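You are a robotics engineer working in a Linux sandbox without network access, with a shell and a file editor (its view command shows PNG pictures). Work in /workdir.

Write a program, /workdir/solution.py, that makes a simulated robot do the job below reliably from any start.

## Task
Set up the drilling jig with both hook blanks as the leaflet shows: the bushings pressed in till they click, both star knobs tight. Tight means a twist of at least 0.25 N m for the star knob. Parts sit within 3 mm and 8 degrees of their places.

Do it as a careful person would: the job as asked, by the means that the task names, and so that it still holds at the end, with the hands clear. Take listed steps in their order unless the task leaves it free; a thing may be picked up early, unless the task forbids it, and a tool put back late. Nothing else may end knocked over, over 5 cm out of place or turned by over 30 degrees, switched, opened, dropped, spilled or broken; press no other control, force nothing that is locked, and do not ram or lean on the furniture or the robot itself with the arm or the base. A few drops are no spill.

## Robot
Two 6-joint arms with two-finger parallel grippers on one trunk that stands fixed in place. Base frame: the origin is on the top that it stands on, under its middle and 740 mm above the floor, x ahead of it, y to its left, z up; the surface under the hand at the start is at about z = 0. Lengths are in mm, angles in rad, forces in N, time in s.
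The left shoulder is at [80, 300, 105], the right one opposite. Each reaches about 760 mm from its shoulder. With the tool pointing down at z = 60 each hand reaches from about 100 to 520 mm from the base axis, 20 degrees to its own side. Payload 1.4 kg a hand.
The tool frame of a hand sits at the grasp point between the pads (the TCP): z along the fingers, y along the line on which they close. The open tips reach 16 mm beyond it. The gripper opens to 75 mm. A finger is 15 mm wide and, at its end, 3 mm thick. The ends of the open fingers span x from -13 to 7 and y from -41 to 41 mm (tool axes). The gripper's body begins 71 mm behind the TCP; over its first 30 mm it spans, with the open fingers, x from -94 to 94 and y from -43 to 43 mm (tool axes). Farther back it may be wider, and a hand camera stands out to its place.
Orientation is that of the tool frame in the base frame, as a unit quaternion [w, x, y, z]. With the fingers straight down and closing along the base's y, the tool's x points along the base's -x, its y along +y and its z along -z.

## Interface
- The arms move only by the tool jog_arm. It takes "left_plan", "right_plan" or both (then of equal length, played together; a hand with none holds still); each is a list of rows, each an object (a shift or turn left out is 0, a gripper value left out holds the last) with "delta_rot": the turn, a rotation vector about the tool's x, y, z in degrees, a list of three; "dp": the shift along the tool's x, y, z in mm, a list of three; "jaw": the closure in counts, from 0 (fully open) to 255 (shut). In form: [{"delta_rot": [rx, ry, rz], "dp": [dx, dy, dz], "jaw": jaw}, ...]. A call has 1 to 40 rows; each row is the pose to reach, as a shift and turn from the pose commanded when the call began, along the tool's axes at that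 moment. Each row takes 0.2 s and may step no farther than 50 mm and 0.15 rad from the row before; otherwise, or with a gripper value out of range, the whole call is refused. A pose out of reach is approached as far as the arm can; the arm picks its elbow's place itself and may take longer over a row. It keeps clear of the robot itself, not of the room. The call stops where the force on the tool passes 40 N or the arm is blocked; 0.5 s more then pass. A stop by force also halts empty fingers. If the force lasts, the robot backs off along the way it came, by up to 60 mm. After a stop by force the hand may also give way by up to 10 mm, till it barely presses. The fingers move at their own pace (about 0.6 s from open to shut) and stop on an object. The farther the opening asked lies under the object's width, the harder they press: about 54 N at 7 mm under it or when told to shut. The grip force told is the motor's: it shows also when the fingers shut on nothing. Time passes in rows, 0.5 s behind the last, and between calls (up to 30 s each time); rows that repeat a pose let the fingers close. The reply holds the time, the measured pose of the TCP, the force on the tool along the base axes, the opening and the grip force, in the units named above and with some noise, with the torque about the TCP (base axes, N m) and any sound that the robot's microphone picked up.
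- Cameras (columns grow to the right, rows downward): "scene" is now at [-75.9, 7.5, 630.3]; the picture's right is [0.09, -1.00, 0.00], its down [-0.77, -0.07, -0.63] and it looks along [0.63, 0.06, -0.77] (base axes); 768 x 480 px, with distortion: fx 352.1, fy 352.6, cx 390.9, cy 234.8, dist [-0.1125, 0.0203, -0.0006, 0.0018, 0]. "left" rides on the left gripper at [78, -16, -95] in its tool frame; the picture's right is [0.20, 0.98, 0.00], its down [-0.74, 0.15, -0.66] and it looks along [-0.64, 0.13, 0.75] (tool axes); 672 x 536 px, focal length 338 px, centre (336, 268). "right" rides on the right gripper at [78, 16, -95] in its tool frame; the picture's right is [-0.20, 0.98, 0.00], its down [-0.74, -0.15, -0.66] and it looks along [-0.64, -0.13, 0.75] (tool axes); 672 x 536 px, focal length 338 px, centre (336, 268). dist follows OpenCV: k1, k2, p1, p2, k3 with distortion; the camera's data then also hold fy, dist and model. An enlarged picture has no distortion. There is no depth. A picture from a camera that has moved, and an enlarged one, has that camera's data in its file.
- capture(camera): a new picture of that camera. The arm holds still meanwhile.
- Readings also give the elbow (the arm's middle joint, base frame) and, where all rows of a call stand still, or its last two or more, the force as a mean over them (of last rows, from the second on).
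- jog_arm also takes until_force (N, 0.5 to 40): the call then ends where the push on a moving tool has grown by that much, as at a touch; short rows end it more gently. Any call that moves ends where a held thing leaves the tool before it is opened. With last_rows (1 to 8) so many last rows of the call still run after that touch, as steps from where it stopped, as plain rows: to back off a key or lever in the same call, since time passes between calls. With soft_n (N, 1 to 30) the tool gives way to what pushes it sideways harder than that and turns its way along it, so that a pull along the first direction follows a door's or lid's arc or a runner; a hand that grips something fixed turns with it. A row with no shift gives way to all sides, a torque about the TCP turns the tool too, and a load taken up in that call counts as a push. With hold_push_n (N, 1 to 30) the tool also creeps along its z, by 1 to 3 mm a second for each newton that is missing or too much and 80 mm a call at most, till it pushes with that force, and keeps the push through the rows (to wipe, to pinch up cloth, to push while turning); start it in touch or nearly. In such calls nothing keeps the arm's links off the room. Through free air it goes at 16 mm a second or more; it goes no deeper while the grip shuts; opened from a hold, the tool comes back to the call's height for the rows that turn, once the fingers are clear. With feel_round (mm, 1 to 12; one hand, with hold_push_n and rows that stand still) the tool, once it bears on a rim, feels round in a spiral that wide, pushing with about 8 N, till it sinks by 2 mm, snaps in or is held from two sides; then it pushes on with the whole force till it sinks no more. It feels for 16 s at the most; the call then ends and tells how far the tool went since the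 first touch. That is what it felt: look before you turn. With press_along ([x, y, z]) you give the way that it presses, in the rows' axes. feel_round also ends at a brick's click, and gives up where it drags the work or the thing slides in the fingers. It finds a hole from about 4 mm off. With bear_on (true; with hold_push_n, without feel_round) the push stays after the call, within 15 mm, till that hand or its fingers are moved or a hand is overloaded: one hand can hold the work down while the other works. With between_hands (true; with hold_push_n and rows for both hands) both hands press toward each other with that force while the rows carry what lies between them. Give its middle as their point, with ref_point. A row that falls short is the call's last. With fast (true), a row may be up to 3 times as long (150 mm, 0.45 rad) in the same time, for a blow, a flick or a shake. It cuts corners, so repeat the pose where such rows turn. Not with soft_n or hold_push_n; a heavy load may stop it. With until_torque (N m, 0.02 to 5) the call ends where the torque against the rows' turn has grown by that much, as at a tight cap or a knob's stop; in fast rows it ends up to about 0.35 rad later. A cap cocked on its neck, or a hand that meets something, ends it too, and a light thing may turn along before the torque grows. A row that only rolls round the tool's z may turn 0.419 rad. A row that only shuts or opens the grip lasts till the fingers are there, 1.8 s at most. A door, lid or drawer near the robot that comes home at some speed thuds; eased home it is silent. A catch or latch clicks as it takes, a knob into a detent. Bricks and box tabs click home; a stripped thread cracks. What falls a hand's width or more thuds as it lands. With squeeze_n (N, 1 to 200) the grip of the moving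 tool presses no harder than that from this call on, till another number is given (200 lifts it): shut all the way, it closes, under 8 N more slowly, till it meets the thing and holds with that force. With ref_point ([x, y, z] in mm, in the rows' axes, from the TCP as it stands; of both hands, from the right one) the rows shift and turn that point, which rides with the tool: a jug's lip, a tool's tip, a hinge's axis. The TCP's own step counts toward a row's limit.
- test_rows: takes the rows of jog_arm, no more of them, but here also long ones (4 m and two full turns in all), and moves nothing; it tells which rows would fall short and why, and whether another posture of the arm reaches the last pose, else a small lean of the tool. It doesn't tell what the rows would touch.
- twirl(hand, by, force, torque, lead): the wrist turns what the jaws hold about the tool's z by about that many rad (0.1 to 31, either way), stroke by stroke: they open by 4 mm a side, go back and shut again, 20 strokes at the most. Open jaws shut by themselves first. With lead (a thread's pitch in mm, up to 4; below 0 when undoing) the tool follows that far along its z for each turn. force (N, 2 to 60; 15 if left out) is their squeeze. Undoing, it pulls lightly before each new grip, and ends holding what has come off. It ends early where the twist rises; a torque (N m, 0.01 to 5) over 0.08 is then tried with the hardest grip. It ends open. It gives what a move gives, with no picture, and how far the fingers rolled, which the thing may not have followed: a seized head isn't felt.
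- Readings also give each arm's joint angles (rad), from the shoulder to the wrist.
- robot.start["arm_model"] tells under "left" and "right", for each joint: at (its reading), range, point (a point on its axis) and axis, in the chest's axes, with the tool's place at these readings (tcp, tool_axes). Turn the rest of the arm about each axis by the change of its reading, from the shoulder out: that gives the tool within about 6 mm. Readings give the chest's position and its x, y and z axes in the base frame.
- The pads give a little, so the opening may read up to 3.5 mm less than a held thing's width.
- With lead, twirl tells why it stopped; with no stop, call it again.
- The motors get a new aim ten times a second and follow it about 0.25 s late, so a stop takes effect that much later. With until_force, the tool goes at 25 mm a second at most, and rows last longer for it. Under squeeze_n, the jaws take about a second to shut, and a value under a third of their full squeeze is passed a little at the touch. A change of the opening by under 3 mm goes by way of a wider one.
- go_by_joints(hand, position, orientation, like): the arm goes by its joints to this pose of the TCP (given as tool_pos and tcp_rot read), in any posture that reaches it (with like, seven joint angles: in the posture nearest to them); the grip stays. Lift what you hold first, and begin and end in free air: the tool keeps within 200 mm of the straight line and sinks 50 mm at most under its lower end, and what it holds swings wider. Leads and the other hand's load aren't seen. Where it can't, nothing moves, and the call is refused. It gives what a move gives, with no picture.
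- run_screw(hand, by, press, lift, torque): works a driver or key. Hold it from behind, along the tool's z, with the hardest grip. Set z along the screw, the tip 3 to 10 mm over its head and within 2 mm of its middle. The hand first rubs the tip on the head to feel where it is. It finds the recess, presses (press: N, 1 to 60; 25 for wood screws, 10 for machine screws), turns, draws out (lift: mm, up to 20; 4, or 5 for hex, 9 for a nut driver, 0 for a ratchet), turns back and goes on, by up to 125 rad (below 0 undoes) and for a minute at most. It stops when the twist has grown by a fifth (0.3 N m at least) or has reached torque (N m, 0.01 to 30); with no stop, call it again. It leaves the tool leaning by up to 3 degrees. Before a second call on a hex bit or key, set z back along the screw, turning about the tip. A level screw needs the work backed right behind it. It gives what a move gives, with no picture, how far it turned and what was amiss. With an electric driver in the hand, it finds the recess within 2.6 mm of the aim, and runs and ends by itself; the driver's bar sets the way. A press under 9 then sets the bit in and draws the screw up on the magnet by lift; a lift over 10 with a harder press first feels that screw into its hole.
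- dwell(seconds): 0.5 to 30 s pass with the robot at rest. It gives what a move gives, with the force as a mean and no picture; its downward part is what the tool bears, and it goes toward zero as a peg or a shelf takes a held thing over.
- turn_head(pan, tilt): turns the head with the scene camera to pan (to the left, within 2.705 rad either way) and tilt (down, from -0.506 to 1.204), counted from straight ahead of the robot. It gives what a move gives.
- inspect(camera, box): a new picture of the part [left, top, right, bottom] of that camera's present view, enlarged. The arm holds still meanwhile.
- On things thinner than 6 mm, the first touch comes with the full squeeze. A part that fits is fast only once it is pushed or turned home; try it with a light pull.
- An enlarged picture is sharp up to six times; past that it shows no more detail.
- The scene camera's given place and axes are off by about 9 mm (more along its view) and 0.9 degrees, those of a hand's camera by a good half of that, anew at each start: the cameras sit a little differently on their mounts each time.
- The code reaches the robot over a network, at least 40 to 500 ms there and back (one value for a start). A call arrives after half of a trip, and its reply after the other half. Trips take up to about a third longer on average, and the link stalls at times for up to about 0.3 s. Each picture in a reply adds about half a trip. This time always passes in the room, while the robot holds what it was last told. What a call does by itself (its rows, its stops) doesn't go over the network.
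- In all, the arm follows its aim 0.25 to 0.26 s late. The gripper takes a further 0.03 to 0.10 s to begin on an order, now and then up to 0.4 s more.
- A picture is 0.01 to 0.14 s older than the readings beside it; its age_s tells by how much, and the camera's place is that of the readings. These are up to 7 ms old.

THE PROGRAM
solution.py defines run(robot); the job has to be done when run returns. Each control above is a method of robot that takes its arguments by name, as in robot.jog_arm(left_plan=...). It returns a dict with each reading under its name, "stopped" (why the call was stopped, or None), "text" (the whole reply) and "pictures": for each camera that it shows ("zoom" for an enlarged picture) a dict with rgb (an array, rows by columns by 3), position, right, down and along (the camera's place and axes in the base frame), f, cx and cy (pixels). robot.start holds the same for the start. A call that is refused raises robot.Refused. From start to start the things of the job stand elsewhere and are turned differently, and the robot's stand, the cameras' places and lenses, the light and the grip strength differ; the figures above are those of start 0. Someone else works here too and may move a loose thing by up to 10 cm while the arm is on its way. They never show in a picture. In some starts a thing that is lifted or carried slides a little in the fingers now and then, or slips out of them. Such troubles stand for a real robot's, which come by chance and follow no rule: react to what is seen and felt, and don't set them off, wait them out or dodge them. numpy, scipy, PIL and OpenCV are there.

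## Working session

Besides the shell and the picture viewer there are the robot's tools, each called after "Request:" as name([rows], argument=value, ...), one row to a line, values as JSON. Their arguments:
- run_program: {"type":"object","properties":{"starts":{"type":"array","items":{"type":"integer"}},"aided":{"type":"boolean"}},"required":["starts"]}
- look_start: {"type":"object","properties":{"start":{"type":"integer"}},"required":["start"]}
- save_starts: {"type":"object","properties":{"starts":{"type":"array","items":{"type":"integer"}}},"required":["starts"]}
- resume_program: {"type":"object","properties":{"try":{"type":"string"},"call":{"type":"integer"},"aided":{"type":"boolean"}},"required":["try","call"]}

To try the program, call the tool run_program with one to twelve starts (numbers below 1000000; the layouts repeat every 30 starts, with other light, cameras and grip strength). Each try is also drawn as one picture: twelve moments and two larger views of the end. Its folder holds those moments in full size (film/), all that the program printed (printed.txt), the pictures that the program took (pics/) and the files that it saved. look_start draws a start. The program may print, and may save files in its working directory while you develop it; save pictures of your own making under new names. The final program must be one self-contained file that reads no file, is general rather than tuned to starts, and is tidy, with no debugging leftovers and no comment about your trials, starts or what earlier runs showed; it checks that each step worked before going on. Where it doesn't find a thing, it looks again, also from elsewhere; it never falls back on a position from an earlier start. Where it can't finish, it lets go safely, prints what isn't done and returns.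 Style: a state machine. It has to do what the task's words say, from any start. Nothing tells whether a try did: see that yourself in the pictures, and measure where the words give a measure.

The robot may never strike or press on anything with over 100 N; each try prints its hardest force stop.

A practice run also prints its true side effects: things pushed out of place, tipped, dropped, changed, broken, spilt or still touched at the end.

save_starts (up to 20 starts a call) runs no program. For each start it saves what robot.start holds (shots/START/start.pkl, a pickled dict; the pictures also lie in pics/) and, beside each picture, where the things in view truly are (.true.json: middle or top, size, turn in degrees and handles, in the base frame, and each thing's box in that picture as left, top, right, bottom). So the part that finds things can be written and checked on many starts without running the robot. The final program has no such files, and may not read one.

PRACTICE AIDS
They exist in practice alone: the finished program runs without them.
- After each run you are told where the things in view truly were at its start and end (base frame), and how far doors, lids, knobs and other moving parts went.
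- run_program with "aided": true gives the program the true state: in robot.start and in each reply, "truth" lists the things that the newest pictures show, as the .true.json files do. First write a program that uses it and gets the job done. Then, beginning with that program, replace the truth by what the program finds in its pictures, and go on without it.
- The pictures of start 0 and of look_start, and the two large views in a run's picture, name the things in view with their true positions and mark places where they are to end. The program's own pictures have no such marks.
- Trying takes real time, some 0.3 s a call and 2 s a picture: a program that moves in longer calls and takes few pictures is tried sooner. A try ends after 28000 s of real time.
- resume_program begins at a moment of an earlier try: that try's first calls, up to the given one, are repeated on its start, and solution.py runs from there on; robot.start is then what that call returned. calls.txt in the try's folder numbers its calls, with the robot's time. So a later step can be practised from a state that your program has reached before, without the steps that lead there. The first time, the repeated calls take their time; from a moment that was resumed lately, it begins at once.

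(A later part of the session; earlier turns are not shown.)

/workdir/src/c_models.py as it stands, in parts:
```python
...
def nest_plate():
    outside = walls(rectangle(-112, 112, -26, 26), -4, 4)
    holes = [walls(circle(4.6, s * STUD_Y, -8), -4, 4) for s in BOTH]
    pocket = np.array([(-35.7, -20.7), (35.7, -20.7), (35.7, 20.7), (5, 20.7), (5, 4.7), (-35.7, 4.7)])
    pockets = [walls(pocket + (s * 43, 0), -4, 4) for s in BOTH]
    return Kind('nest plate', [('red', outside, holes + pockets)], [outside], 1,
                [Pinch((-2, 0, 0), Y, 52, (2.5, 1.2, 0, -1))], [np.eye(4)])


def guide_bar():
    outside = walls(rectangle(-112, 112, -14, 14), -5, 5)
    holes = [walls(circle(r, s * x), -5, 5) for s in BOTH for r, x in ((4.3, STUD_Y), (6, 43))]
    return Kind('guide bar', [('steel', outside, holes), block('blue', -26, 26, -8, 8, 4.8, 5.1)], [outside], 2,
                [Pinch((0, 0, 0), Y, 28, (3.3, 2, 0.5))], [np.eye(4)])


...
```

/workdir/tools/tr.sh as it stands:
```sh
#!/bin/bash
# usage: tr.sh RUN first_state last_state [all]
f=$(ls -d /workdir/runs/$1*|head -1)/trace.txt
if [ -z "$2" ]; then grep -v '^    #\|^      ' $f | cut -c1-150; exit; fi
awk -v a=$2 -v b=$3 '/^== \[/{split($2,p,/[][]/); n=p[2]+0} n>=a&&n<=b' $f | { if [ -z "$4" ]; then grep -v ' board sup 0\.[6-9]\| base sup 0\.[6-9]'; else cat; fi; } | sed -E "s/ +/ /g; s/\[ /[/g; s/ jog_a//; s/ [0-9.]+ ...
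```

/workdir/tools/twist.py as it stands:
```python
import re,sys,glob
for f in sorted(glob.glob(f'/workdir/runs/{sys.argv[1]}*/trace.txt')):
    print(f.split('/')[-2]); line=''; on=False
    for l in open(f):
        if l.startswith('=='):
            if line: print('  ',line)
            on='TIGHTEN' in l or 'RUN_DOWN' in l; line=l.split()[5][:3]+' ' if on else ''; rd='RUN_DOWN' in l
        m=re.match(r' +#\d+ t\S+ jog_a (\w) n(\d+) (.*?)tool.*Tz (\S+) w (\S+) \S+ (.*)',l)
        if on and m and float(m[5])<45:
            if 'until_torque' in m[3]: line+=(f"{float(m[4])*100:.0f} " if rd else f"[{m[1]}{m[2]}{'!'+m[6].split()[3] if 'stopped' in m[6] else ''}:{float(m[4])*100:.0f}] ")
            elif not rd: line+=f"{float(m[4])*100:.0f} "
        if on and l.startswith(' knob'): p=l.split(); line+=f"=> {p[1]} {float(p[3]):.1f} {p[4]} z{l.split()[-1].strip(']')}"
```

```bash
cd /workdir; for s in 0 4 8 9 16; do echo "##### $s"; tools/tr.sh 018_start$s | grep -v '^   misfit' | sed -E 's/== \[([0-9]+)\] call [0-9]+ t([0-9]+) /\1:/' | awk '{printf "%s; ", $0}' | sed -E 's/(left|right) (blank|bushing|knob) //g; s/nest plate //g; s/guide bar //g; s/ cost//g; s/ final True//g; s/ ;/;/g' | cut -c1-2600; echo; done; python tools/twist.py 018
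```

```text
##### 0
0:ORIENT ; 1:SURVEY ; 2:CHOOSE ; 3:APPROACH left lean 8 1.4; 4:GRASP left lean 8 1.4; 5:CARRY; 6:INSERT; 7:CHECK; 8:CHOOSE; 9:APPROACH left lean 0 0.1; 10:GRASP left lean 0 0.1; 11:CARRY; 12:INSERT; 13:CHECK; 14:CHOOSE; 15:APPROACH right lean -1 0.2; 16:GRASP right lean -1 0.2; 17:CARRY; 18:INSERT; 19:CHECK; 20:CHOOSE; 21:APPROACH right lean 8 0.4; 22:GRASP right lean 8 0.4; 23:CARRY; 24:INSERT; 25:INSERT; 26:INSERT; 27:INSERT; insert: the does not go in from this grip; 28:RECOVER; 29:CARRY; 30:SET_DOWN; 31:CHOOSE; 32:APPROACH left lean 14 2.2; 33:GRASP left lean 15 2.2; 34:CARRY; 35:INSERT; 36:INSERT; 37:CHECK; 38:CHOOSE; 39:APPROACH right lean 23 15.5 final False; 40:APPROACH right lean -15 2.2; 41:GRASP right lean -15 1.2; 42:CARRY; 43:INSERT; 44:CHECK; 45:CHOOSE; 46:APPROACH right lean -0 0.1; 47:GRASP right lean -0 0.1; 48:CARRY; 49:INSERT; 50:CHECK; 51:CHOOSE; 52:APPROACH left lean 15 1.3; 53:GRASP left lean 22 1.6; 54:CARRY; 55:INSERT; 56:CHECK; 57:CHOOSE; 58:RUN_DOWN;  knob 32.201324699295384 False counted 71.4615570438318 seen [ 9.57 98.04 72.07]; 59:CHOOSE; 60:SEARCH; 61:CHOOSE; 62:APPROACH right lean -22 3.4; 63:GRASP right lean -23 3.5; 64:CARRY; 65:INSERT; 66:CHECK; 67:CHOOSE; 68:RUN_DOWN;  knob 32.070425005395805 False counted 71.47820117250156 seen [  9.2  -98.72  71.94]; 69:CHOOSE; 70:TIGHTEN ;  knob 7.330382858376184 True counted 70.48111421750367 seen [  8.12 -98.44  70.07]; 71:TIGHTEN;  knob 5.6286868376817125 True counted 70.92999550743149 seen [ 8.95 98.5  70.45]; 72:TIGHTEN;  knob 0.0 True counted 70.07086067106952 seen [  6.44 -98.01  70.75]; 73:TIGHTEN; 74:FINISH ; The jig is set up.; left errors [13.13  0.13  1.47] [ 0.04 -1.36 -0.49  1.08  0.34  0.08  0.52  1.07] mount [ 76.08 -15.82 -86.43]; right errors [26.87 -2.35 -2.34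] [-0.64 -0.77  0.83  0.14 -0.26  1.97 -0.21 -0.49] mount [  81.3    18.89 -104.  ]; 

##### 4
0:ORIENT ; 1:SURVEY ; 2:CHOOSE ; 3:APPROACH left lean 8 1.9; 4:GRASP left lean 8 1.9; 5:CARRY; 6:INSERT; 7:CHECK; 8:CHOOSE; 9:APPROACH left lean 2 0.6; 10:GRASP left lean 3 0.8; 11:CARRY; 12:INSERT; 13:CHECK; 14:CHOOSE; 15:APPROACH left lean 8 0.4; 16:GRASP left lean 8 0.4; 17:CARRY; 18:INSERT; 19:CHECK; 20:CHOOSE; 21:APPROACH right lean 8 0.6; 22:GRASP right lean 8 0.6; 23:CARRY; 24:INSERT; 25:INSERT; 26:CHECK; The is not in its place yet.; 27:CHOOSE; 28:APPROACH right lean 8 1.8; 29:GRASP right lean 15 3.0; 30:CARRY; 31:INSERT; 32:CHECK; 33:CHOOSE; 34:APPROACH right lean 0 0.1; 35:GRASP right lean -0 0.1; 36:CARRY; 37:INSERT; 38:CHECK; 39:CHOOSE; 40:APPROACH right lean -7 0.6; 41:GRASP right lean -8 0.9; 42:CARRY; 43:INSERT; 44:CHECK; 45:CHOOSE; 46:APPROACH right lean 30 2.4; 47:GRASP right lean 30 2.5; 48:CARRY; 49:INSERT; 50:CHECK; 51:CHOOSE; 52:RUN_DOWN;  knob 32.20132469929538 False counted 71.41090174059042 seen [10.89 99.01 71.23]; 53:CHOOSE; 54:APPROACH right lean 0 0.1; 55:GRASP right lean -0 0.1; 56:CARRY; 57:INSERT; 58:CHECK; 59:CHOOSE; 60:RUN_DOWN;  knob 32.20132469929538 False counted 71.47304375736117 seen [ 11.52 -96.45  71.9 ]; 61:CHOOSE; 62:TIGHTEN ;  knob 5.890486225480862 True counted 70.73165865473709 seen [  9.46 -97.07  71.09]; 63:TIGHTEN; tighten: jog_arm was refused: row 1 steps farther than a row can; nothing moved; 64:RECOVER; 65:SURVEY; 66:CHOOSE; 67:TIGHTEN ; tighten: jog_arm was refused: row 1 steps farther than a row can; nothing moved; 68:RECOVER; 69:SURVEY; 70:CHOOSE; 71:TIGHTEN ;  knob 0.1308996938995747 True counted 71.18267475417856 seen [ 12.42 100.64  70.45]; 72:TIGHTEN; 73:FINISH ; The jig is set up.; left errors [-22.22  -1.98   2.39] [ 0.17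 -0.23 -0.92  0.09 -0.06 -2.97 -2.04 -1.68] mount [  81.69  -12.82 -100.01]; right errors [21.57 -7.28 -1.41] [-0.76 -0.94  0.52  0.67  0.7   6.07 -0.4   0.56] mount [  87.93   17.67 -100.69]; 

##### 8
0:ORIENT ; 1:SURVEY ; 2:CHOOSE ; 3:APPROACH left lean 8 1.9; 4:GRASP left lean 8 2.0; 5:CARRY; 6:INSERT; 7:CHECK; 8:CHOOSE; 9:APPROACH left lean -15 2.9; 10:GRASP left lean -15 2.9; 11:CARRY; 12:INSERT; 13:CHECK; 14:CHOOSE; 15:APPROACH left lean 8 2.4; 16:GRASP left lean 8 2.4; 17:CARRY; carry: the left arm was stopped: stopped in row 12 (left hand): the held thing left the tool; the commanded pose is now the measured one; 18:RECOVER; 19:SURVEY; 20:CHOOSE; 21:APPROACH left lean 8 0.4; 22:GRASP left lean 8 0.4; 23:CARRY; carry: the left arm was stopped: stopped in row 8 (left hand): the held thing left the tool; the commanded pose is now the measured one; 24:RECOVER; 25:SURVEY; 26:CHOOSE; 27:APPROACH left lean 8 0.4; 28:GRASP left lean 8 0.4; 29:CARRY; 30:INSERT; 31:CHECK; 32:CHOOSE; 33:APPROACH right lean 15 0.9; 34:GRASP right lean 15 0.9; 35:CARRY; 36:INSERT; 37:CHECK; 38:CHOOSE; 39:APPROACH right lean -7 0.6; 40:GRASP right lean -7 0.8; 41:CARRY; 42:INSERT; 43:CHECK; 44:CHOOSE; 45:APPROACH right lean -15 1.6; 46:GRASP right lean -15 1.9; 47:CARRY; 48:INSERT; 49:CHECK; 50:CHOOSE; 51:APPROACH left lean 8 0.2; 52:GRASP left lean 8 0.2; 53:CARRY; 54:INSERT; 55:CHECK; 56:CHOOSE; 57:RUN_DOWN;  knob 32.20132469929538 False counted 71.41570149965749 seen [ 9.84 98.28 71.79]; 58:CHOOSE; 59:APPROACH right lean 8 0.3; 60:GRASP right lean 8 0.3; 61:CARRY; 62:INSERT; 63:CHECK; 64:CHOOSE; 65:RUN_DOWN;  knob 32.20132469929538 False counted 71.40482836040589 seen [  9.09 -97.62  71.45]; 66:CHOOSE; 67:TIGHTEN ; tighten: jog_arm was refused: row 1 steps farther than a row can; nothing moved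; 68:RECOVER; 69:SURVEY; 70:CHOOSE; 71:TIGHTEN ;  knob 4.057890510886816 True counted 70.65167798334765 seen [  9.97 -97.74  70.99]; 72:TIGHTEN; tighten: jog_arm was refused: row 1 steps farther than a row can; nothing moved; 73:RECOVER; 74:SURVEY; 75:CHOOSE; 76:TIGHTEN ;  knob 2.0943951023931953 True counted 71.37657189025792 seen [10.43 98.8  71.71]; 77:TIGHTEN;  knob 0.0 True counted 70.98805492915794 seen [  9.19 -97.73  69.92]; 78:TIGHTEN; 79:FINISH ; The jig is set up.; left errors [-14.9   -1.96   4.  ] [-0.11 -0.2   0.73  0.19  0.08 -4.02  2.88 -2.29] mount [ 73.61 -14.42 -88.64]; right errors [-3.83  3.27 -0.62] [-0.87 -0.82 -0.6   0.12 -0.25 -1.11 -1.64 -3.78] mount [ 75.71  14.67 -92.54]; 

##### 9
0:ORIENT ; 1:SURVEY ; 2:CHOOSE ; 3:APPROACH left lean 8 1.9; 4:GRASP left lean 7 1.9; 5:CARRY; 6:INSERT; 7:CHECK; 8:CHOOSE; 9:APPROACH left lean 0 0.2; 10:GRASP left lean -0 0.2; 11:CARRY; 12:INSERT; 13:CHECK; 14:CHOOSE; 15:APPROACH left lean 18 3.0; 16:GRASP left lean 17 3.0; 17:CARRY; 18:INSERT; 19:CHECK; 20:CHOOSE; 21:APPROACH right lean 8 0.5; 22:GRASP right lean 8 0.6; 23:CARRY; 24:INSERT; 25:CHECK; 26:CHOOSE; 27:APPROACH left lean -30 50.0 final False; 28:GRASP left lean -28 50.8 final False; 29:CARRY; 30:SET_DOWN; 31:CHOOSE; 32:APPROACH right lean 45 21.6 final False; 33:GRASP right lean 38 3.2; 34:CARRY; carry: the right arm was stopped: stopped in row 11 (right hand): the held thing left the tool; the commanded pose is now the measured one; 35:RECOVER; 36:SURVEY; 37:CHOOSE; 38:APPROACH right lean -38 37.3 final False; 39:APPROACH right lean 35 35.5 final False; 40:APPROACH right lean -38 42.1 final False; 41:GRASP right lean -38 37.7 final False; 42:CARRY; 43:SET_DOWN; 44:CHOOSE; 45:APPROACH left lean 44 19.4 final False; 46:GRASP left lean 39 3.5; 47:CARRY;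 48:INSERT; 49:CHECK; 50:CHOOSE; 51:PRESS; 52:CHECK; 53:CHOOSE; 54:APPROACH left lean -8 0.5; 55:GRASP left lean -8 0.4; 56:CARRY; 57:INSERT; 58:CHECK; 59:CHOOSE; 60:APPROACH right lean -23 22.5 final False; 61:GRASP right lean -23 22.6 final False; 62:CARRY; carry: the right arm fell short; 63:RECOVER; 64:CARRY; carry: the right arm fell short; 65:RECOVER; 66:CARRY; 67:SET_DOWN; 68:CHOOSE; 69:APPROACH right lean -26 27.3 final False; 70:GRASP right lean -24 26.0 final False; 71:CARRY; 72:SET_DOWN; 73:CHOOSE; 74:APPROACH left lean -8 0.2; 75:APPROACH left lean 0 1.3; 76:GRASP left lean 0 0.2; 77:CARRY; 78:INSERT; 79:CHECK; 80:CHOOSE; 81:RUN_DOWN;  knob 32.20132469929538 False counted 71.42917128004734 seen [10.23 98.17 71.84]; 82:CHOOSE; 83:APPROACH right lean 8 0.2; 84:GRASP right lean 8 0.2; 85:CARRY; 86:INSERT; 87:CHECK; 88:CHOOSE; 89:RUN_DOWN; run_down: jog_arm was refused: row 1 steps farther than a row can; nothing moved; 90:RECOVER; 91:SURVEY; 92:CHOOSE; 93:RUN_DOWN; run_down: jog_arm was refused: row 1 steps farther than a row can; nothing moved; 94:RECOVER; 95:SURVEY; 96:CHOOSE; 97:RUN_DOWN; run_down: jog_arm was refused: row 1 steps farther than a row can; nothing moved; 98:RECOVER; 99:SURVEY; 100:CHOOSE; 101:RUN_DOWN; run_down: jog_arm was refused: row 1 steps farther than a row can; nothing moved; 102:RECOVER; 103:SURVEY; 104:CHOOSE; 105:RUN_DOWN; run_down: jog_arm was refused: row 1 steps farther than a row can; nothing moved; 106:RECOVER; 107:SURVEY; 108:CHOOSE; 109:RUN_DOWN; ru

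##### 16
0:ORIENT ; 1:SURVEY ; 2:CHOOSE ; 3:APPROACH left lean 15 3.1; 4:GRASP left lean 15 3.1; 5:CARRY; 6:INSERT; 7:CHECK; 8:CHOOSE; 9:APPROACH left lean 8 0.2; 10:GRASP left lean 8 0.2; 11:CARRY; 12:INSERT; 13:CHECK; 14:CHOOSE; 15:APPROACH left lean 8 42.3 final False; 16:GRASP left lean 8 42.3 final False; 17:CARRY; 18:SET_DOWN; 19:CHOOSE; 20:APPROACH left lean -47 24.3 final False; 21:GRASP left lean -45 24.2 final False; 22:CARRY; 23:SET_DOWN; 24:CHOOSE; 25:APPROACH left lean 16 0.9; 26:GRASP left lean 15 0.9; 27:CARRY; 28:INSERT; 29:CHECK; 30:CHOOSE; 31:APPROACH right lean 15 0.8; 32:GRASP right lean 15 0.9; 33:CARRY; 34:INSERT; 35:CHECK; 36:CHOOSE; 37:APPROACH right lean 22 21.9 final False; 38:APPROACH right lean -22 52.7 final False; 39:GRASP right lean -22 51.4 final False; 40:CARRY; 41:SET_DOWN; 42:CHOOSE; 43:APPROACH left lean -45 23.8 final False; 44:GRASP left lean -46 7.1; grasp: the fingers met something on their way to the drill bushing; 45:RECOVER; 46:SURVEY; 47:CHOOSE; 48:APPROACH left lean 25 17.2 final False; 49:GRASP left lean 38 7.5; 50:CARRY; 51:INSERT; 52:CHECK; 53:CHOOSE; 54:APPROACH right lean -7 1.3; 55:GRASP right lean -8 1.3; 56:CARRY; 57:INSERT; 58:CHECK; 59:CHOOSE; 60:APPROACH left lean -7 1.0; 61:GRASP left lean -7 1.0; 62:APPROACH left lean -7 1.0; 63:GRASP left lean -7 1.1; 64:APPROACH left lean -7 1.1; 65:GRASP left lean -7 1.1; 66:APPROACH left lean -7 1.1; 67:GRASP left lean -7 1.0; 68:APPROACH left lean -7 1.0; 69:GRASP left lean -8 1.1; 70:APPROACH left lean -8 1.1; 71:GRASP left lean -7 1.1; 72:CARRY; 73:INSERT; 74:CHECK; 75:CHOOSE; 76:RUN_DOWN;  knob 32.20132469929538 False counted 71.41954983323487 seen [ 8.96 99.11 72.28]; 77:CHOOSE; 78:APPROACH right lean 15 0.6; 79:GRASP right lean 15 0.7; 80:CARRY; 81:INSERT; 82:CHECK; 83:CHOOSE;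 84:RUN_DOWN; run_down: jog_arm was refused: row 1 steps farther than a row can; nothing moved; 85:RECOVER; 86:SURVEY; 87:CHOOSE; 88:RUN_DOWN;  knob 28.274333882308138 False counted 71.4516275168324 seen [ 10.06 -96.84  71.16]; 89:CHOOSE; 90:TIGHTEN ;  knob 4.581489286485114 True counted 70.25929818575273 seen [ 10.65 -96.65  70.96]; 91:TIGHTEN;  knob 7.199483164476609 True counted 70.86687972245625 seen [10.83 99.86 70.92]; 92:TIGHTEN;  knob 0.0 True counted 70.97391722367968 seen [  9.51 -96.51  70.34]; 93:TIGHTEN; 94:FINISH ; The jig is set up.; left errors [13.27 -0.12 -3.01] [ 0.34 -1.32  0.37  0.64  0.1   2.14  2.19 -1.03] mount [  88.36  -17.29 -101.28]; right errors [-20.47  -4.52   4.33] [-0.52 -1.14  0.45  0.74  0.24 -7.35 -0.82  1.45] mount [ 75.15  14.49 -98.45]; 

018_start0
   RUN 8 7 -5 8 6 7 6 8 7 -9 9 9 -9 5 8 9 => left 32.2 False z72.07
   RUN 9 6 5 4 -5 12 7 -6 8 8 -3 4 7 -6 4 7 7 => right 32.1 False z71.94
   TIG 8 [r22:7] [r9:7] -3 [r23:72] [r8!3:-8] 9 32 46 64 => right 7.3 True z70.07
   TIG -3 [l22:21] [l9:27] -7 [l23!4:-6] 12 23 25 19 24 26 25 24 26 25 1 [l22!10:-6] 15 28 29 63 => left 5.6 True z70.45
   TIG -5 [l22!2:-21] 4 27 39 68 => right 0.0 True z70.75
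   TIG 
018_start13
018_start14
   RUN 6 3 -3 6 8 8 5 10 6 7 8 7 6 -5 13 8 8 => left 32.2 False z73.13
   RUN 6 4 8 10 11 => left 8.6 False z70.27
018_start16
   RUN 2 3 6 8 9 2 8 5 5 8 2 8 6 6 7 5 5 => left 32.2 False z72.28
   RUN 7 3 3 
   RUN 5 6 2 10 10 6 4 13 8 8 9 7 7 3 8 => right 28.3 False z71.16
   TIG 4 [r22!13:-4] 15 24 37 37 44 35 50 44 47 53 -13 [r23!22:0] 4 3 3 6 -1 6 1 1 1 3 -9 [r22!2:-15] 0 40 66 => right 4.6 True z70.96
   TIG -1 [l22:21] [l9:29] 6 [l23!3:-21] 6 31 29 35 33 35 35 37 35 31 -4 [l23!20:-3] 2 2 2 4 5 2 3 0 -1 5 1 [l22!3:-14] 19 29 43 60 86 => left 7.2 True z70.92
   TIG -11 [r22!2:-10] 15 32 76 => right 0.0 True z70.34
   TIG 
018_start2
   RUN 11 
   RUN 8 8 8 8 -7 10 12 -7 7 4 6 3 -5 6 9 3 => left 32.2 False z
018_start4
   RUN 4 3 -6 5 7 6 8 -5 3 8 -9 7 3 6 1 => left 32.2 False z71.23
   RUN 4 6 8 9 7 10 5 3 11 6 5 9 9 5 9 6 3 => right 32.2 False z
   TIG -1 [r22:9] [r9:6] 4 [r23!14:-14] 13 25 58 58 56 58 62 => right 5.9 True z71.09
   TIG -1 [l22:18] 
   TIG 4 [l22:24] 
   TIG 0 [l22!3:0] 21 24 36 57 86 => left 0.1 True z70.45
   TIG 
018_start8
   RUN 9 7 5 9 -2 2 6 4 8 6 6 4 5 4 4 12 => left 32.2 False z71.79
   RUN 11 5 8 3 7 8 4 9 3 6 9 9 10 5 10 7 5 => right 32.2 False z71.45
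   TIG -3 [r22:7] 
   TIG -2 [r22!13:-10] 12 27 31 36 39 40 43 58 50 52 -3 [r23!17:-1] 4 5 3 5 3 -3 6 5 -1 3 9 [r22!2:-25] 9 27 63 => right 4.1 True z70.99
   TIG 1 [l22:25] 
   TIG 4 [l22!17:-1] 34 50 75 => left 2.1 True z71.71
   TIG 11 [r22!2:-7] 24 56 73 => right 0.0 True z69.92
   TIG 
018_start9
   RUN 8 9 6 8 -8 8 4 5 7 10 6 7 7 6 6 8 => left 32.2 False z71.84
   RUN 10 7 -10 6 8 9 
   RUN 4 
   RUN 7 7 -3 12 
   RUN 9 
   RUN 10 
   RUN 7 
   RUN 4 
   RUN -11 -40 => right 2.7 True z70.39
   TIG 1 [r22!2:-40] -1 31 54 60 83 => right 0.1 True z70.55
   TIG 0 [l22:19] [l9:24] -3 [l23!20:0] 4 4 3 5 2 4 0 4 2 -3 -1 [l22!2:-5] 18 20 33 62 => left 6.8 True z70.64
   TIG 2 [r22!2:-10] 20 50 89 => right 0.0 True z
   TIG 
```

```bash
cd /workdir; tools/tr.sh 018_start4 62 63 | cut -c1-200; echo; tools/tr.sh 018_start0 71 71 | cut -c1-200
```

```text
== [62] call 410 t844 TIGHTEN 
 #411 t848.4 r n7 tool [10.14 -99.32 119.92] F [1.0, 2.3, 0.8] Tz -0.04 w 54.3 0.1 
 #413 t850.9 r n5 tool [12. -95.07 88.11] F [0.8, 0.8, 1.3] Tz 0.0 w 54.3 0.1 
 #414 t852.6 r n1 tool [11.75 -95.62 87.22] F [0.7, 1.0, 1.7] Tz -0.01 w 37.2 58.2 
 #415 t857.8 r n22 {until_torque: 0.3} tool [8.89 -97.34 86.99] F [0.4, -2.2, 4.2] Tz 0.09 w 37.2 58.9 
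 #416 t860.5 r n9 {until_torque: 0.3} tool [8.87 -96.07 86.02] F [0.1, 0.2, 6.6] Tz 0.06 w 37.6 59.2 
 #417 t861.7 r n1 tool [13.26 -94.84 84.41] F [-3.0, -1.8, -1.1] Tz 0.04 w 54.3 0.1 
 #418 t864.9 r n12 {fast: True} tool [10.65 -97.51 84.4 ] F [3.8, 2.9, 1.8] Tz -0.06 w 54.3 0.0 
 #419 t866.5 r n4 {fast: True} tool [11.63 -96.26 85.28] F [0.8, 0.5, -1.2] Tz -0.05 w 54.3 0.0 
 #420 t868.3 r n1 tool [11.53 -96.05 85.72] F [-3.0, -2.6, -0.2] Tz 0.04 w 37.2 59.1 
 #421 t872.5 r n23 {until_torque: 0.3} tool [10.9 -97.86 85.69] F [2.9, 2.4, 3.3] Tz -0.14 w 37.2 58.9 stopped in row 14 (right hand): the torque grew by the amount asked
 #422 t873.5 r n1 tool [10.97 -98.34 85.5 ] F [-1.4, -0.8, -0.1] Tz 0.13 w 37.2 59.4 
 #423 t874.5 r n1 tool [11.15 -98.72 85.42] F [-1.6, -3.0, 0.1] Tz 0.25 w 37.2 58.9 
 #424 t875.7 r n1 tool [11.52 -98.66 85.85] F [2.3, 2.3, 1.4] Tz 0.58 w 37.2 58.6 
 #425 t876.7 r n1 tool [11.17 -98.92 85.33] F [-5.9, -4.3, 0.3] Tz 0.58 w 37.2 58.9 
 #426 t877.7 r n1 tool [11.3 -98.87 85.65] F [0.7, 1.6, 1.2] Tz 0.56 w 37.2 59.0 
 #427 t878.7 r n1 tool [11.24 -98.95 85.63] F [0.6, 2.2, 1.4] Tz 0.58 w 37.2 58.6 
 #428 t879.8 r n1 tool [11.33 -99.08 85.54] F [2.6, 3.6, 2.9] Tz 0.62 w 37.2 58.9 
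 #429 t881.0 r n1 tool [10.71 -98.13 86.59] F [-1.0, -0.1, -0.2] Tz 0.02 w 54.3 0.0 
 #430 t882.4 r n3 tool [10.9 -97.71 120.69] F [-3.0, -3.4, -2.9] Tz 0.05 w 54.3 0.0 
 fit482 432 board sup 0.59 n929 [0.77 -1.84 -0.57] [0.31 0.01 0.39]
 fit483 433 star knob 0 sup 0.16 n156 [-0.52 0.07 -2.82] [-0. -0.02 -2.83]
 fit484 433 star knob 0 sup 0.48 n172 [-1.65 -0.63 0.36] [-0.1 0.14 8.35]
 fit485 433 star knob 0 sup 0.45 n163 [-1.6 -0.62 0.29] [-0.08 0.08 -15.24]
 knob right knob 5.890486225480862 True counted 70.73165865473709 seen [9.46 -97.07 71.09]
== [63] call 432 t882 TIGHTEN right knob 
 #433 t887.6 r n14 tool [136.17 -344.92 347.01] F [1.5, -0.5, 1.4] Tz 0.01 w 74.9 0.1 
 #434 t892.5 l n20 tool [12.68 99.78 121.68] F [-2.1, 1.6, -1.7] Tz -0.05 w 54.0 0.0 
 #436 t895.1 l n5 tool [11.37 99.6 86.37] F [1.6, 0.0, 0.7] Tz -0.04 w 54.0 0.0 
 #437 t896.8 l n1 tool [12.27 99.92 86.03] F [4.0, -0.5, 2.4] Tz -0.01 w 37.2 59.2 
 #438 t903.2 l n22 {until_torque: 0.3} tool [10.4 99.16 85.9 ] F [2.4, -3.5, 3.1] Tz 0.18 w 37.2 59.3 
tighten:rm was refused: row 1 steps farther than a row can; nothing moved

== [71] call 514 t974 TIGHTEN right knob 
 #515 t979.5 r n16 tool [165.92 -346.48 374.99] F [1.1, -0.2, 2.3] Tz 0.04 w 74.9 0.1 
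 #516 t984.2 l n20 tool [9.08 98.79 121.4 ] F [-2.5, 1.3, -1.6] Tz 0.0 w 54.0 0.2 
 #518 t986.4 l n5 tool [10.43 98.71 87.34] F [-0.5, -1.1, 0.9] Tz 0.04 w 54.0 0.1 
 #519 t988.1 l n1 tool [8.94 98.03 86.56] F [-1.9, 1.1, -0.2] Tz -0.03 w 37.4 53.7 
 #520 t996.5 l n22 {until_torque: 0.3} tool [11.32 98.55 86.33] F [2.0, 1.9, 0.6] Tz 0.21 w 37.4 53.9 
 #521 t999.4 l n9 {until_torque: 0.3} tool [11.64 97.6 86.02] F [3.2, -1.6, -0.4] Tz 0.27 w 37.4 54.0 
 #522 t1000.5 l n1 tool [10.62 97.59 85.8 ] F [2.6, -1.3, 0.1] Tz 0.03 w 54.7 0.0 
 #523 t1003.6 l n12 {fast: True} tool [8.56 98.78 84.89] F [2.6, -2.4, 0.8] Tz -0.03 w 54.7 0.0 
 #524 t1005.1 l n4 {fast: True} tool [9.6 98.12 85.79] F [1.4, -1.2, 0.9] Tz -0.01 w 54.7 0.1 
 #525 t1006.7 l n1 tool [9.29 98.51 86.08] F [2.9, -1.9, 0.5] Tz -0.07 w 37.4 54.0 
 #526 t1008.2 l n23 {until_torque: 0.3} tool [9.14 98.46 86.08] F [0.9, -1.0, 2.0] Tz -0.06 w 37.4 54.5 stopped in row 4 (left hand): the torque grew by the amount asked
 #527 t1009.1 l n1 tool [9.24 98.76 85.98] F [-3.3, 1.0, 0.1] Tz 0.12 w 37.4 54.0 
 #528 t1010.1 l n1 tool [9.96 98.87 86.31] F [-4.4, 0.9, -0.5] Tz 0.23 w 37.4 53.5 
 #529 t1011.0 l n1 tool [9.4 97.91 86.62] F [-4.6, 1.0, 0.4] Tz 0.25 w 37.4 54.0 
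 #530 t1011.9 l n1 tool [9.31 97.83 86.71] F [-3.4, 0.1, 1.2] Tz 0.19 w 37.4 53.7 
 #531 t1012.8 l n1 tool [9.25 97.87 86.63] F [-2.7, 1.3, -0.2] Tz 0.24 w 37.4 54.0 
 #532 t1013.7 l n1 tool [9.38 97.9 86.85] F [-1.1, 0.5, 0.9] Tz 0.26 w 37.4 53.7 
 #533 t1014.6 l n1 tool [9.31 97.93 86.76] F [-4.2, 0.7, -0.4] Tz 0.25 w 37.4 53.8 
 #534 t1015.6 l n1 tool [9.34 98.36 86.67] F [-3.0, 0.1, 0.2] Tz 0.24 w 37.4 53.6 
 #535 t1016.5 l n1 tool [9.19 98.1 86.58] F [-2.8, 0.9, 0.0] Tz 0.26 w 37.4 54.2 
 #536 t1017.4 l n1 tool [9.12 98.14 86.49] F [-3.6, 1.3, 0.3] Tz 0.25 w 37.4 54.0 
 #537 t1018.5 l n1 tool [9.94 98.25 86.49] F [-1.7, 0.7, -1.1] Tz 0.03 w 54.7 0.0 
 #538 t1019.8 l n3 {fast: True} tool [9.34 99.87 85.18] F [1.7, -1.9, 0.6] Tz -0.05 w 54.7 0.1 
 #539 t1021.4 l n1 tool [8.84 99.17 85.06] F [0.0, 0.3, 1.5] Tz 0.01 w 37.4 53.9 
 #540 t1024.8 l n22 {until_torque: 0.3} tool [10.77 100.25 85.87] F [1.9, -1.3, 0.4] Tz -0.06 w 37.4 53.6 stopped in row 10 (left hand): the torque grew by the amount asked
 #541 t1025.7 l n1 tool [10.78 100.45 85.58] F [-3.2, 1.2, -0.3] Tz 0.15 w 37.4 53.7 
 #542 t1026.6 l n1 tool [10.8 100.16 85.37] F [-3.9, 2.0, 0.0] Tz 0.28 w 37.4 54.9 
 #543 t1027.5 l n1 tool [10.74 99.98 85.48] F [-3.3, 1.5, -0.5] Tz 0.29 w 37.4 53.8 
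 #544 t1028.5 l n1 tool [11.05 99.78 85.59] F [-1.8, 2.4, 0.0] Tz 0.63 w 37.4 54.1 
 #545 t1029.6 l n1 tool [10.83 100.8 85.4 ] F [2.1, -1.0, 1.0] Tz 0.04 w 54.4 0.0 
 #546 t1030.9 l n3 tool [11.27 99.4 119.76] F [-0.6, 1.0, -0.4] Tz 0.03 w 54.4 0.2 
 fit613 549 star knob 0 sup 0.61 n184 [-1.05 0.21 -0.48] [-0.01 0.01 -21.33]
 fit614 549 star knob 0 sup 0.19 n150 [0.57 -0.46 0.82] [0.01 0.04 9.22]
 fit615 549 star knob 0 sup 0.60 n171 [-0.95 0.26 -0.62] [-0.04 -0.04 2.47]
 knob left knob 5.6286868376817125 True counted 70.92999550743149 seen [8.95 98.5 70.45]
```

```bash
cd /workdir; tools/tr.sh 018_start0 24 27 | cut -c1-200; echo; tools/tr.sh 018_start4 24 26 | cut -c1-200
```

```text
== [24] call 104 t184 INSERT guide bar 
 #105 t188.7 r n19 tool [9.91 -3.93 91.1 ] F [0.5, 0.9, -1.0] Tz 0.01 w 27.4 53.8 
 fit246 107 base sup 1.00 n176 [-0.09 -0. 0. ] [-0. -0. -0.09]
 fit247 108 guide bar 0 sup 0.99 n202 [0.04 0.01 0.05] [-0.03 0.16 0.05]
 #108 t194.1 r n19 {hp1.5} tool [10.23 -0. 77.71] F [-2.1, -2.4, -2.7] Tz -0.02 w 27.4 54.1 
 fit249 110 guide bar 0 sup 0.97 n202 [-0.03 -0.03 0.03] [0.19 0. 0.01]
 misfit [0.8 13.5]
 #110 t197.9 r n13 {hp4} tool [10.46 0.33 74.16] F [-3.4, -4.1, -0.3] Tz 0.02 w 27.4 54.0 
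 misfit [2.2 10.6]
 #111 t201.2 r n13 {hp4} tool [10.46 0.43 74.16] F [-2.8, -4.1, 0.6] Tz 0.01 w 27.4 53.9 
 misfit [2.3 10.6]
 #112 t205.8 r n19 {hp4} tool [10.45 0.43 74.37] F [-2.4, -4.3, -1.1] Tz 0.06 w 27.4 54.0 
 misfit [2.2 10.6]
 #113 t211.5 r n25 {hp4} tool [10.26 0.43 74.27] F [-2.5, -4.5, 0.1] Tz 0.04 w 27.4 54.1 
 misfit [2.1 10.5]
 fit251 115 guide bar 0 sup 0.96 n196 [0.04 0.05 -0.31] [-0.08 0.75 0.38]
 misfit [1.5 10.7]
 misfit [1.8 9.9]
 #115 t213.4 r n4 tool [11.12 0.57 92.57] F [-3.1, -3.1, -3.3] Tz 0.03 w 27.4 54.0 
== [25] call 115 t213 INSERT guide bar 
 #116 t218.0 r n19 tool [10.63 -0.45 91.62] F [-0.9, -1.2, -2.7] Tz 0.0 w 27.4 53.7 
 fit253 118 base sup 1.00 n178 [-0.08 0. 0.01] [-0. -0. -0.05]
 fit254 119 guide bar 0 sup 0.98 n193 [0.05 0.03 -0.07] [-0.19 -0. 0. ]
 #119 t223.4 r n19 {hp1.5} tool [9.92 -0.83 77.96] F [0.5, 1.3, -0.7] Tz 0.02 w 27.4 54.2 
 fit256 121 guide bar 0 sup 0.98 n197 [-0.02 -0.02 0.04] [0.06 0.07 0.01]
 misfit [0.5 13.6]
 #121 t227.1 r n13 {hp4} tool [10.94 -0.78 74.33] F [-1.8, -3.1, 1.7] Tz 0.0 w 27.4 53.9 
 misfit [1.4 10.7]
 #122 t230.4 r n13 {hp4} tool [10.84 -0.69 74.22] F [-2.4, -3.9, -0.2] Tz 0.02 w 27.4 54.0 
 misfit [1.4 10.6]
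 #123 t235.1 r n19 {hp4} tool [10.64 -0.49 74.22] F [-2.5, -3.3, 0.5] Tz -0.01 w 27.4 53.7 
 misfit [1.3 10.5]
 #124 t240.9 r n25 {hp4} tool [10.64 -0.59 74.12] F [-3.3, -4.2, -0.1] Tz 0.0 w 27.4 54.1 
 misfit [1.3 10.4]
 fit258 126 guide bar 0 sup 0.96 n199 [0. 0.01 -0.24] [-0.08 0.51 0.12]
 misfit [1.3 10.8]
 misfit [1.3 9.8]
 #126 t242.9 r n4 tool [11.31 -0.38 92.23] F [-3.7, -3.6, -2.2] Tz 0.03 w 27.4 53.4 
== [26] call 126 t243 INSERT guide bar 
 #127 t247.4 r n19 tool [10.42 -1. 91.08] F [-0.2, -1.0, -2.7] Tz 0.02 w 27.4 53.6 
 fit260 129 base sup 1.00 n176 [-0.09 0. 0.01] [-0. -0. -0.02]
 fit261 130 guide bar 0 sup 0.98 n198 [0.09 0.05 -0.14] [-0.04 0.05 -0. ]
 #130 t252.8 r n19 {hp1.5} tool [10.08 -1.75 77.43] F [1.7, 2.4, -0.6] Tz 0.01 w 27.4 53.6 
 fit263 132 guide bar 0 sup 0.98 n196 [-0.07 -0.04 0.13] [0.12 -0.16 -0.01]
 misfit [0.3 13.3]
 #132 t256.7 r n13 {hp4} tool [9.92 -0.62 73.84] F [-2.1, -3.7, 0.5] Tz -0.01 w 27.4 53.9 
 misfit [1.1 10.4]
 #133 t260.0 r n13 {hp4} tool [9.92 -0.62 73.54] F [-3.3, -5.3, 1.3] Tz 0.01 w 27.4 54.3 
 misfit [1.1 10.1]
 #134 t264.5 r n19 {hp4} tool [9.82 -0.52 73.54] F [-3.8, -4.4, 2.4] Tz -0.02 w 27.4 54.4 
 misfit [1.2 10.1]
 #135 t270.2 r n25 {hp4} tool [10.21 -0.82 73.65] F [-1.9, -2.6, 1.1] Tz -0.01 w 27.4 54.2 
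 misfit [1.4 10.2]
 fit265 137 guide bar 0 sup 0.96 n197 [-0.02 -0.01 -0.18] [-0.01 0.44 0.05]
 misfit [1.2 10.9]
 misfit [1.5 9.6]
 #137 t272.2 r n4 tool [11.37 -0.11 91.56] F [-3.7, -3.5, -3.7] Tz -0.06 w 27.4 53.9 
== [27] call 137 t272 INSERT guide bar 
 #138 t276.7 r n19 tool [10.28 -1.54 89.73] F [-1.6, -0.8, -2.5] Tz -0.03 w 27.4 53.8 
 fit267 140 base sup 1.00 n178 [-0.05 0. 0. ] [-0. -0. -0.02]
 fit268 141 guide bar 0 sup 0.97 n196 [0.07 0.05 -0.04] [-0.12 0.02 -0.02]
 #141 t282.1 r n19 {hp1.5} tool [9.61 -1.21 77.89] F [1.2, 0.5, -1.7] Tz 0.01 w 27.4 54.2 
 fit270 143 guide bar 0 sup 0.98 n197 [-0.06 -0.03 0.06] [0.1 0.01 -0.01]
 misfit [0.5 13.8]
 #143 t285.9 r n13 {hp4} tool [10.05 -0.37 74.01] F [-2.2, -4.1, 0.0] Tz -0.04 w 27.4 54.4 
 misfit [1.3 10.6]
 #144 t289.2 r n13 {hp4} tool [10.14 -0.47 73.73] F [-2.7, -4.2, 2.1] Tz 0.01 w 27.4 53.6 
 misfit [1.2 10.3]
 #145 t293.7 r n19 {hp4} tool [9.74 -0.17 73.9 ] F [-2.0, -2.4, 0.6] Tz 0.0 w 27.4 54.4 
 misfit [1.4 10.8]
 #146 t299.4 r n25 {hp4} tool [9.94 -0.17 73.62] F [-3.3, -4.8, 1.2] Tz 0.03 w 27.4 53.9 
 misfit [1.4 10.4]
 fit272 148 guide bar 0 sup 0.95 n197 [-0.04 -0.01 -0.17] [0.08 0.58 -0.01]
 misfit [1.4 10.7]
 misfit [1.4 9.8]
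 #148 t301.4 r n4 tool [10.59 0.54 92.22] F [-1.8, -2.5, -3.1] Tz -0.01 w 27.4 53.4 
insert: the guide bar does not go in from this grip

== [24] call 104 t203 INSERT guide bar 
 #105 t207.4 r n19 tool [10.06 -3.23 93.54] F [-2.2, -3.0, -3.9] Tz 0.0 w 27.4 59.2 
 fit234 108 guide bar 0 sup 0.99 n206 [0.11 0.01 -0.06] [0.2 -0.06 -0.01]
 #108 t213.3 r n19 {hp1.5} tool [8.88 -3.71 76.2 ] F [4.8, 4.2, 1.2] Tz 0.01 w 27.4 59.2 
 fit236 110 guide bar 0 sup 0.98 n206 [-0.08 -0.05 0.07] [0.13 -0.04 0.02]
 misfit [1.5 13.6]
 #110 t217.4 r n13 {hp4} tool [8.44 -4. 73.46] F [0.9, -0.1, 3.4] Tz -0.04 w 27.4 58.9 
 misfit [2.4 10.5]
 #111 t220.8 r n13 {hp4} tool [8.44 -4. 73.51] F [1.2, 0.9, 3.6] Tz -0.01 w 27.4 59.1 
 misfit [2.5 10.6]
 #112 t225.4 r n19 {hp4} tool [8.63 -4.29 73.66] F [4.0, 4.7, 7.0] Tz -0.03 w 27.4 58.7 
 misfit [2.6 10.7]
 #113 t231.2 r n25 {hp4} tool [8.53 -4.2 73.37] F [-2.8, -4.7, 1.7] Tz -0.01 w 27.4 58.9 
 misfit [2.7 10.6]
 fit238 115 guide bar 0 sup 0.98 n200 [0.01 0.04 -0.07] [-0.06 -0.62 0.19]
 misfit [0.6 10.7]
 misfit [2.7 9.5]
 #115 t233.5 r n4 tool [12.99 0.29 89.74] F [-5.6, -6.1, -4.7] Tz -0.03 w 27.4 58.8 
== [25] call 115 t234 INSERT guide bar 
 #116 t238.1 r n19 tool [13.08 0.55 87.35] F [0.3, 0.7, -2.9] Tz -0.01 w 27.4 59.4 
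 fit241 119 guide bar 0 sup 0.98 n197 [-0.07 -0.07 0.1 ] [0.25 0.59 -0.07]
 #119 t240.4 r n1 tool [11.46 1.84 91.66] F [4.1, 4.8, -1.4] Tz 0.04 w 27.4 59.1 
 #120 t245.1 r n19 tool [10.93 0.55 91.54] F [1.4, 2.0, -1.5] Tz 0.0 w 27.4 59.4 
 fit244 123 guide bar 0 sup 0.98 n197 [0.16 0.09 -0.28] [-0.33 0.11 0.08]
 #123 t250.9 r n19 {hp1.5} tool [3.66 -7.83 86.67] F [-1.2, -1.0, -0.4] Tz -0.08 w 27.4 58.9 
 fit246 125 guide bar 0 sup 0.98 n205 [0.12 0.08 -0.13] [-0.21 -0.7 0.11]
 misfit [9.3 24.5]
 #125 t257.4 r n25 {hp1.5} tool [25.08 14.32 74.94] F [-0.6, -1.4, -4.9] Tz -0.12 w 27.4 59.0 
 fit248 127 guide bar 0 sup 0.97 n198 [-0.27 -0.11 0.15] [0.06 3.44 0.05]
 misfit [24. 13.2]
 #127 t261.4 r n13 {hp4} tool [24.95 10.69 73.04] F [6.1, 4.9, 8.0] Tz -0.11 w 27.4 58.8 
 misfit [21.4 11.4]
 #128 t264.9 r n13 {hp4} tool [25.06 10.18 73.08] F [2.9, 0.3, 3.5] Tz -0.05 w 27.4 59.2 
 misfit [21. 11.8]
 #129 t269.5 r n19 {hp4} tool [24.58 2.19 64.27] F [1.8, -4.2, -0.1] Tz -0.12 w 27.4 58.9 
 misfit [16.8 6.8]
 #130 t274.1 r n19 {hp4} tool [24.5 1.96 62.83] F [7.2, 3.0, 6.1] Tz -0.11 w 27.4 59.9 
 misfit [16.7 5.4]
 fit250 132 guide bar 0 sup 0.93 n198 [-0.11 -0.03 0.23] [0.13 -2.9 -0.01]
 misfit [19.1 2. ]
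 #132 t276.2 r n1 tool [18.62 -2.11 62.44] F [2.7, -0.4, 2.1] Tz -0.04 w 40.7 1.6 
 #133 t277.4 r n2 tool [18.29 1.61 77.1 ] F [-4.0, -4.4, -2.4] Tz 0.01 w 40.3 0.1 
 #134 t278.6 r n2 tool [9.55 -6.65 97.48] F [0.5, 1.8, 0.7] Tz 0.01 w 40.3 0.0 
== [26] call 134 t279 CHECK guide bar 
 fit253 136 guide bar 0 sup 0.28 n217 [1.27 0.58 0.15] [0.45 -1.66 -0.5 ]
 misfit [0. -0.]
The guide bar is not in its place yet.
 fit255 137 guide bar 0 sup 0.76 n215 [0.78 -3.51 0.65] [0.03 -0.31 -0.21]
```

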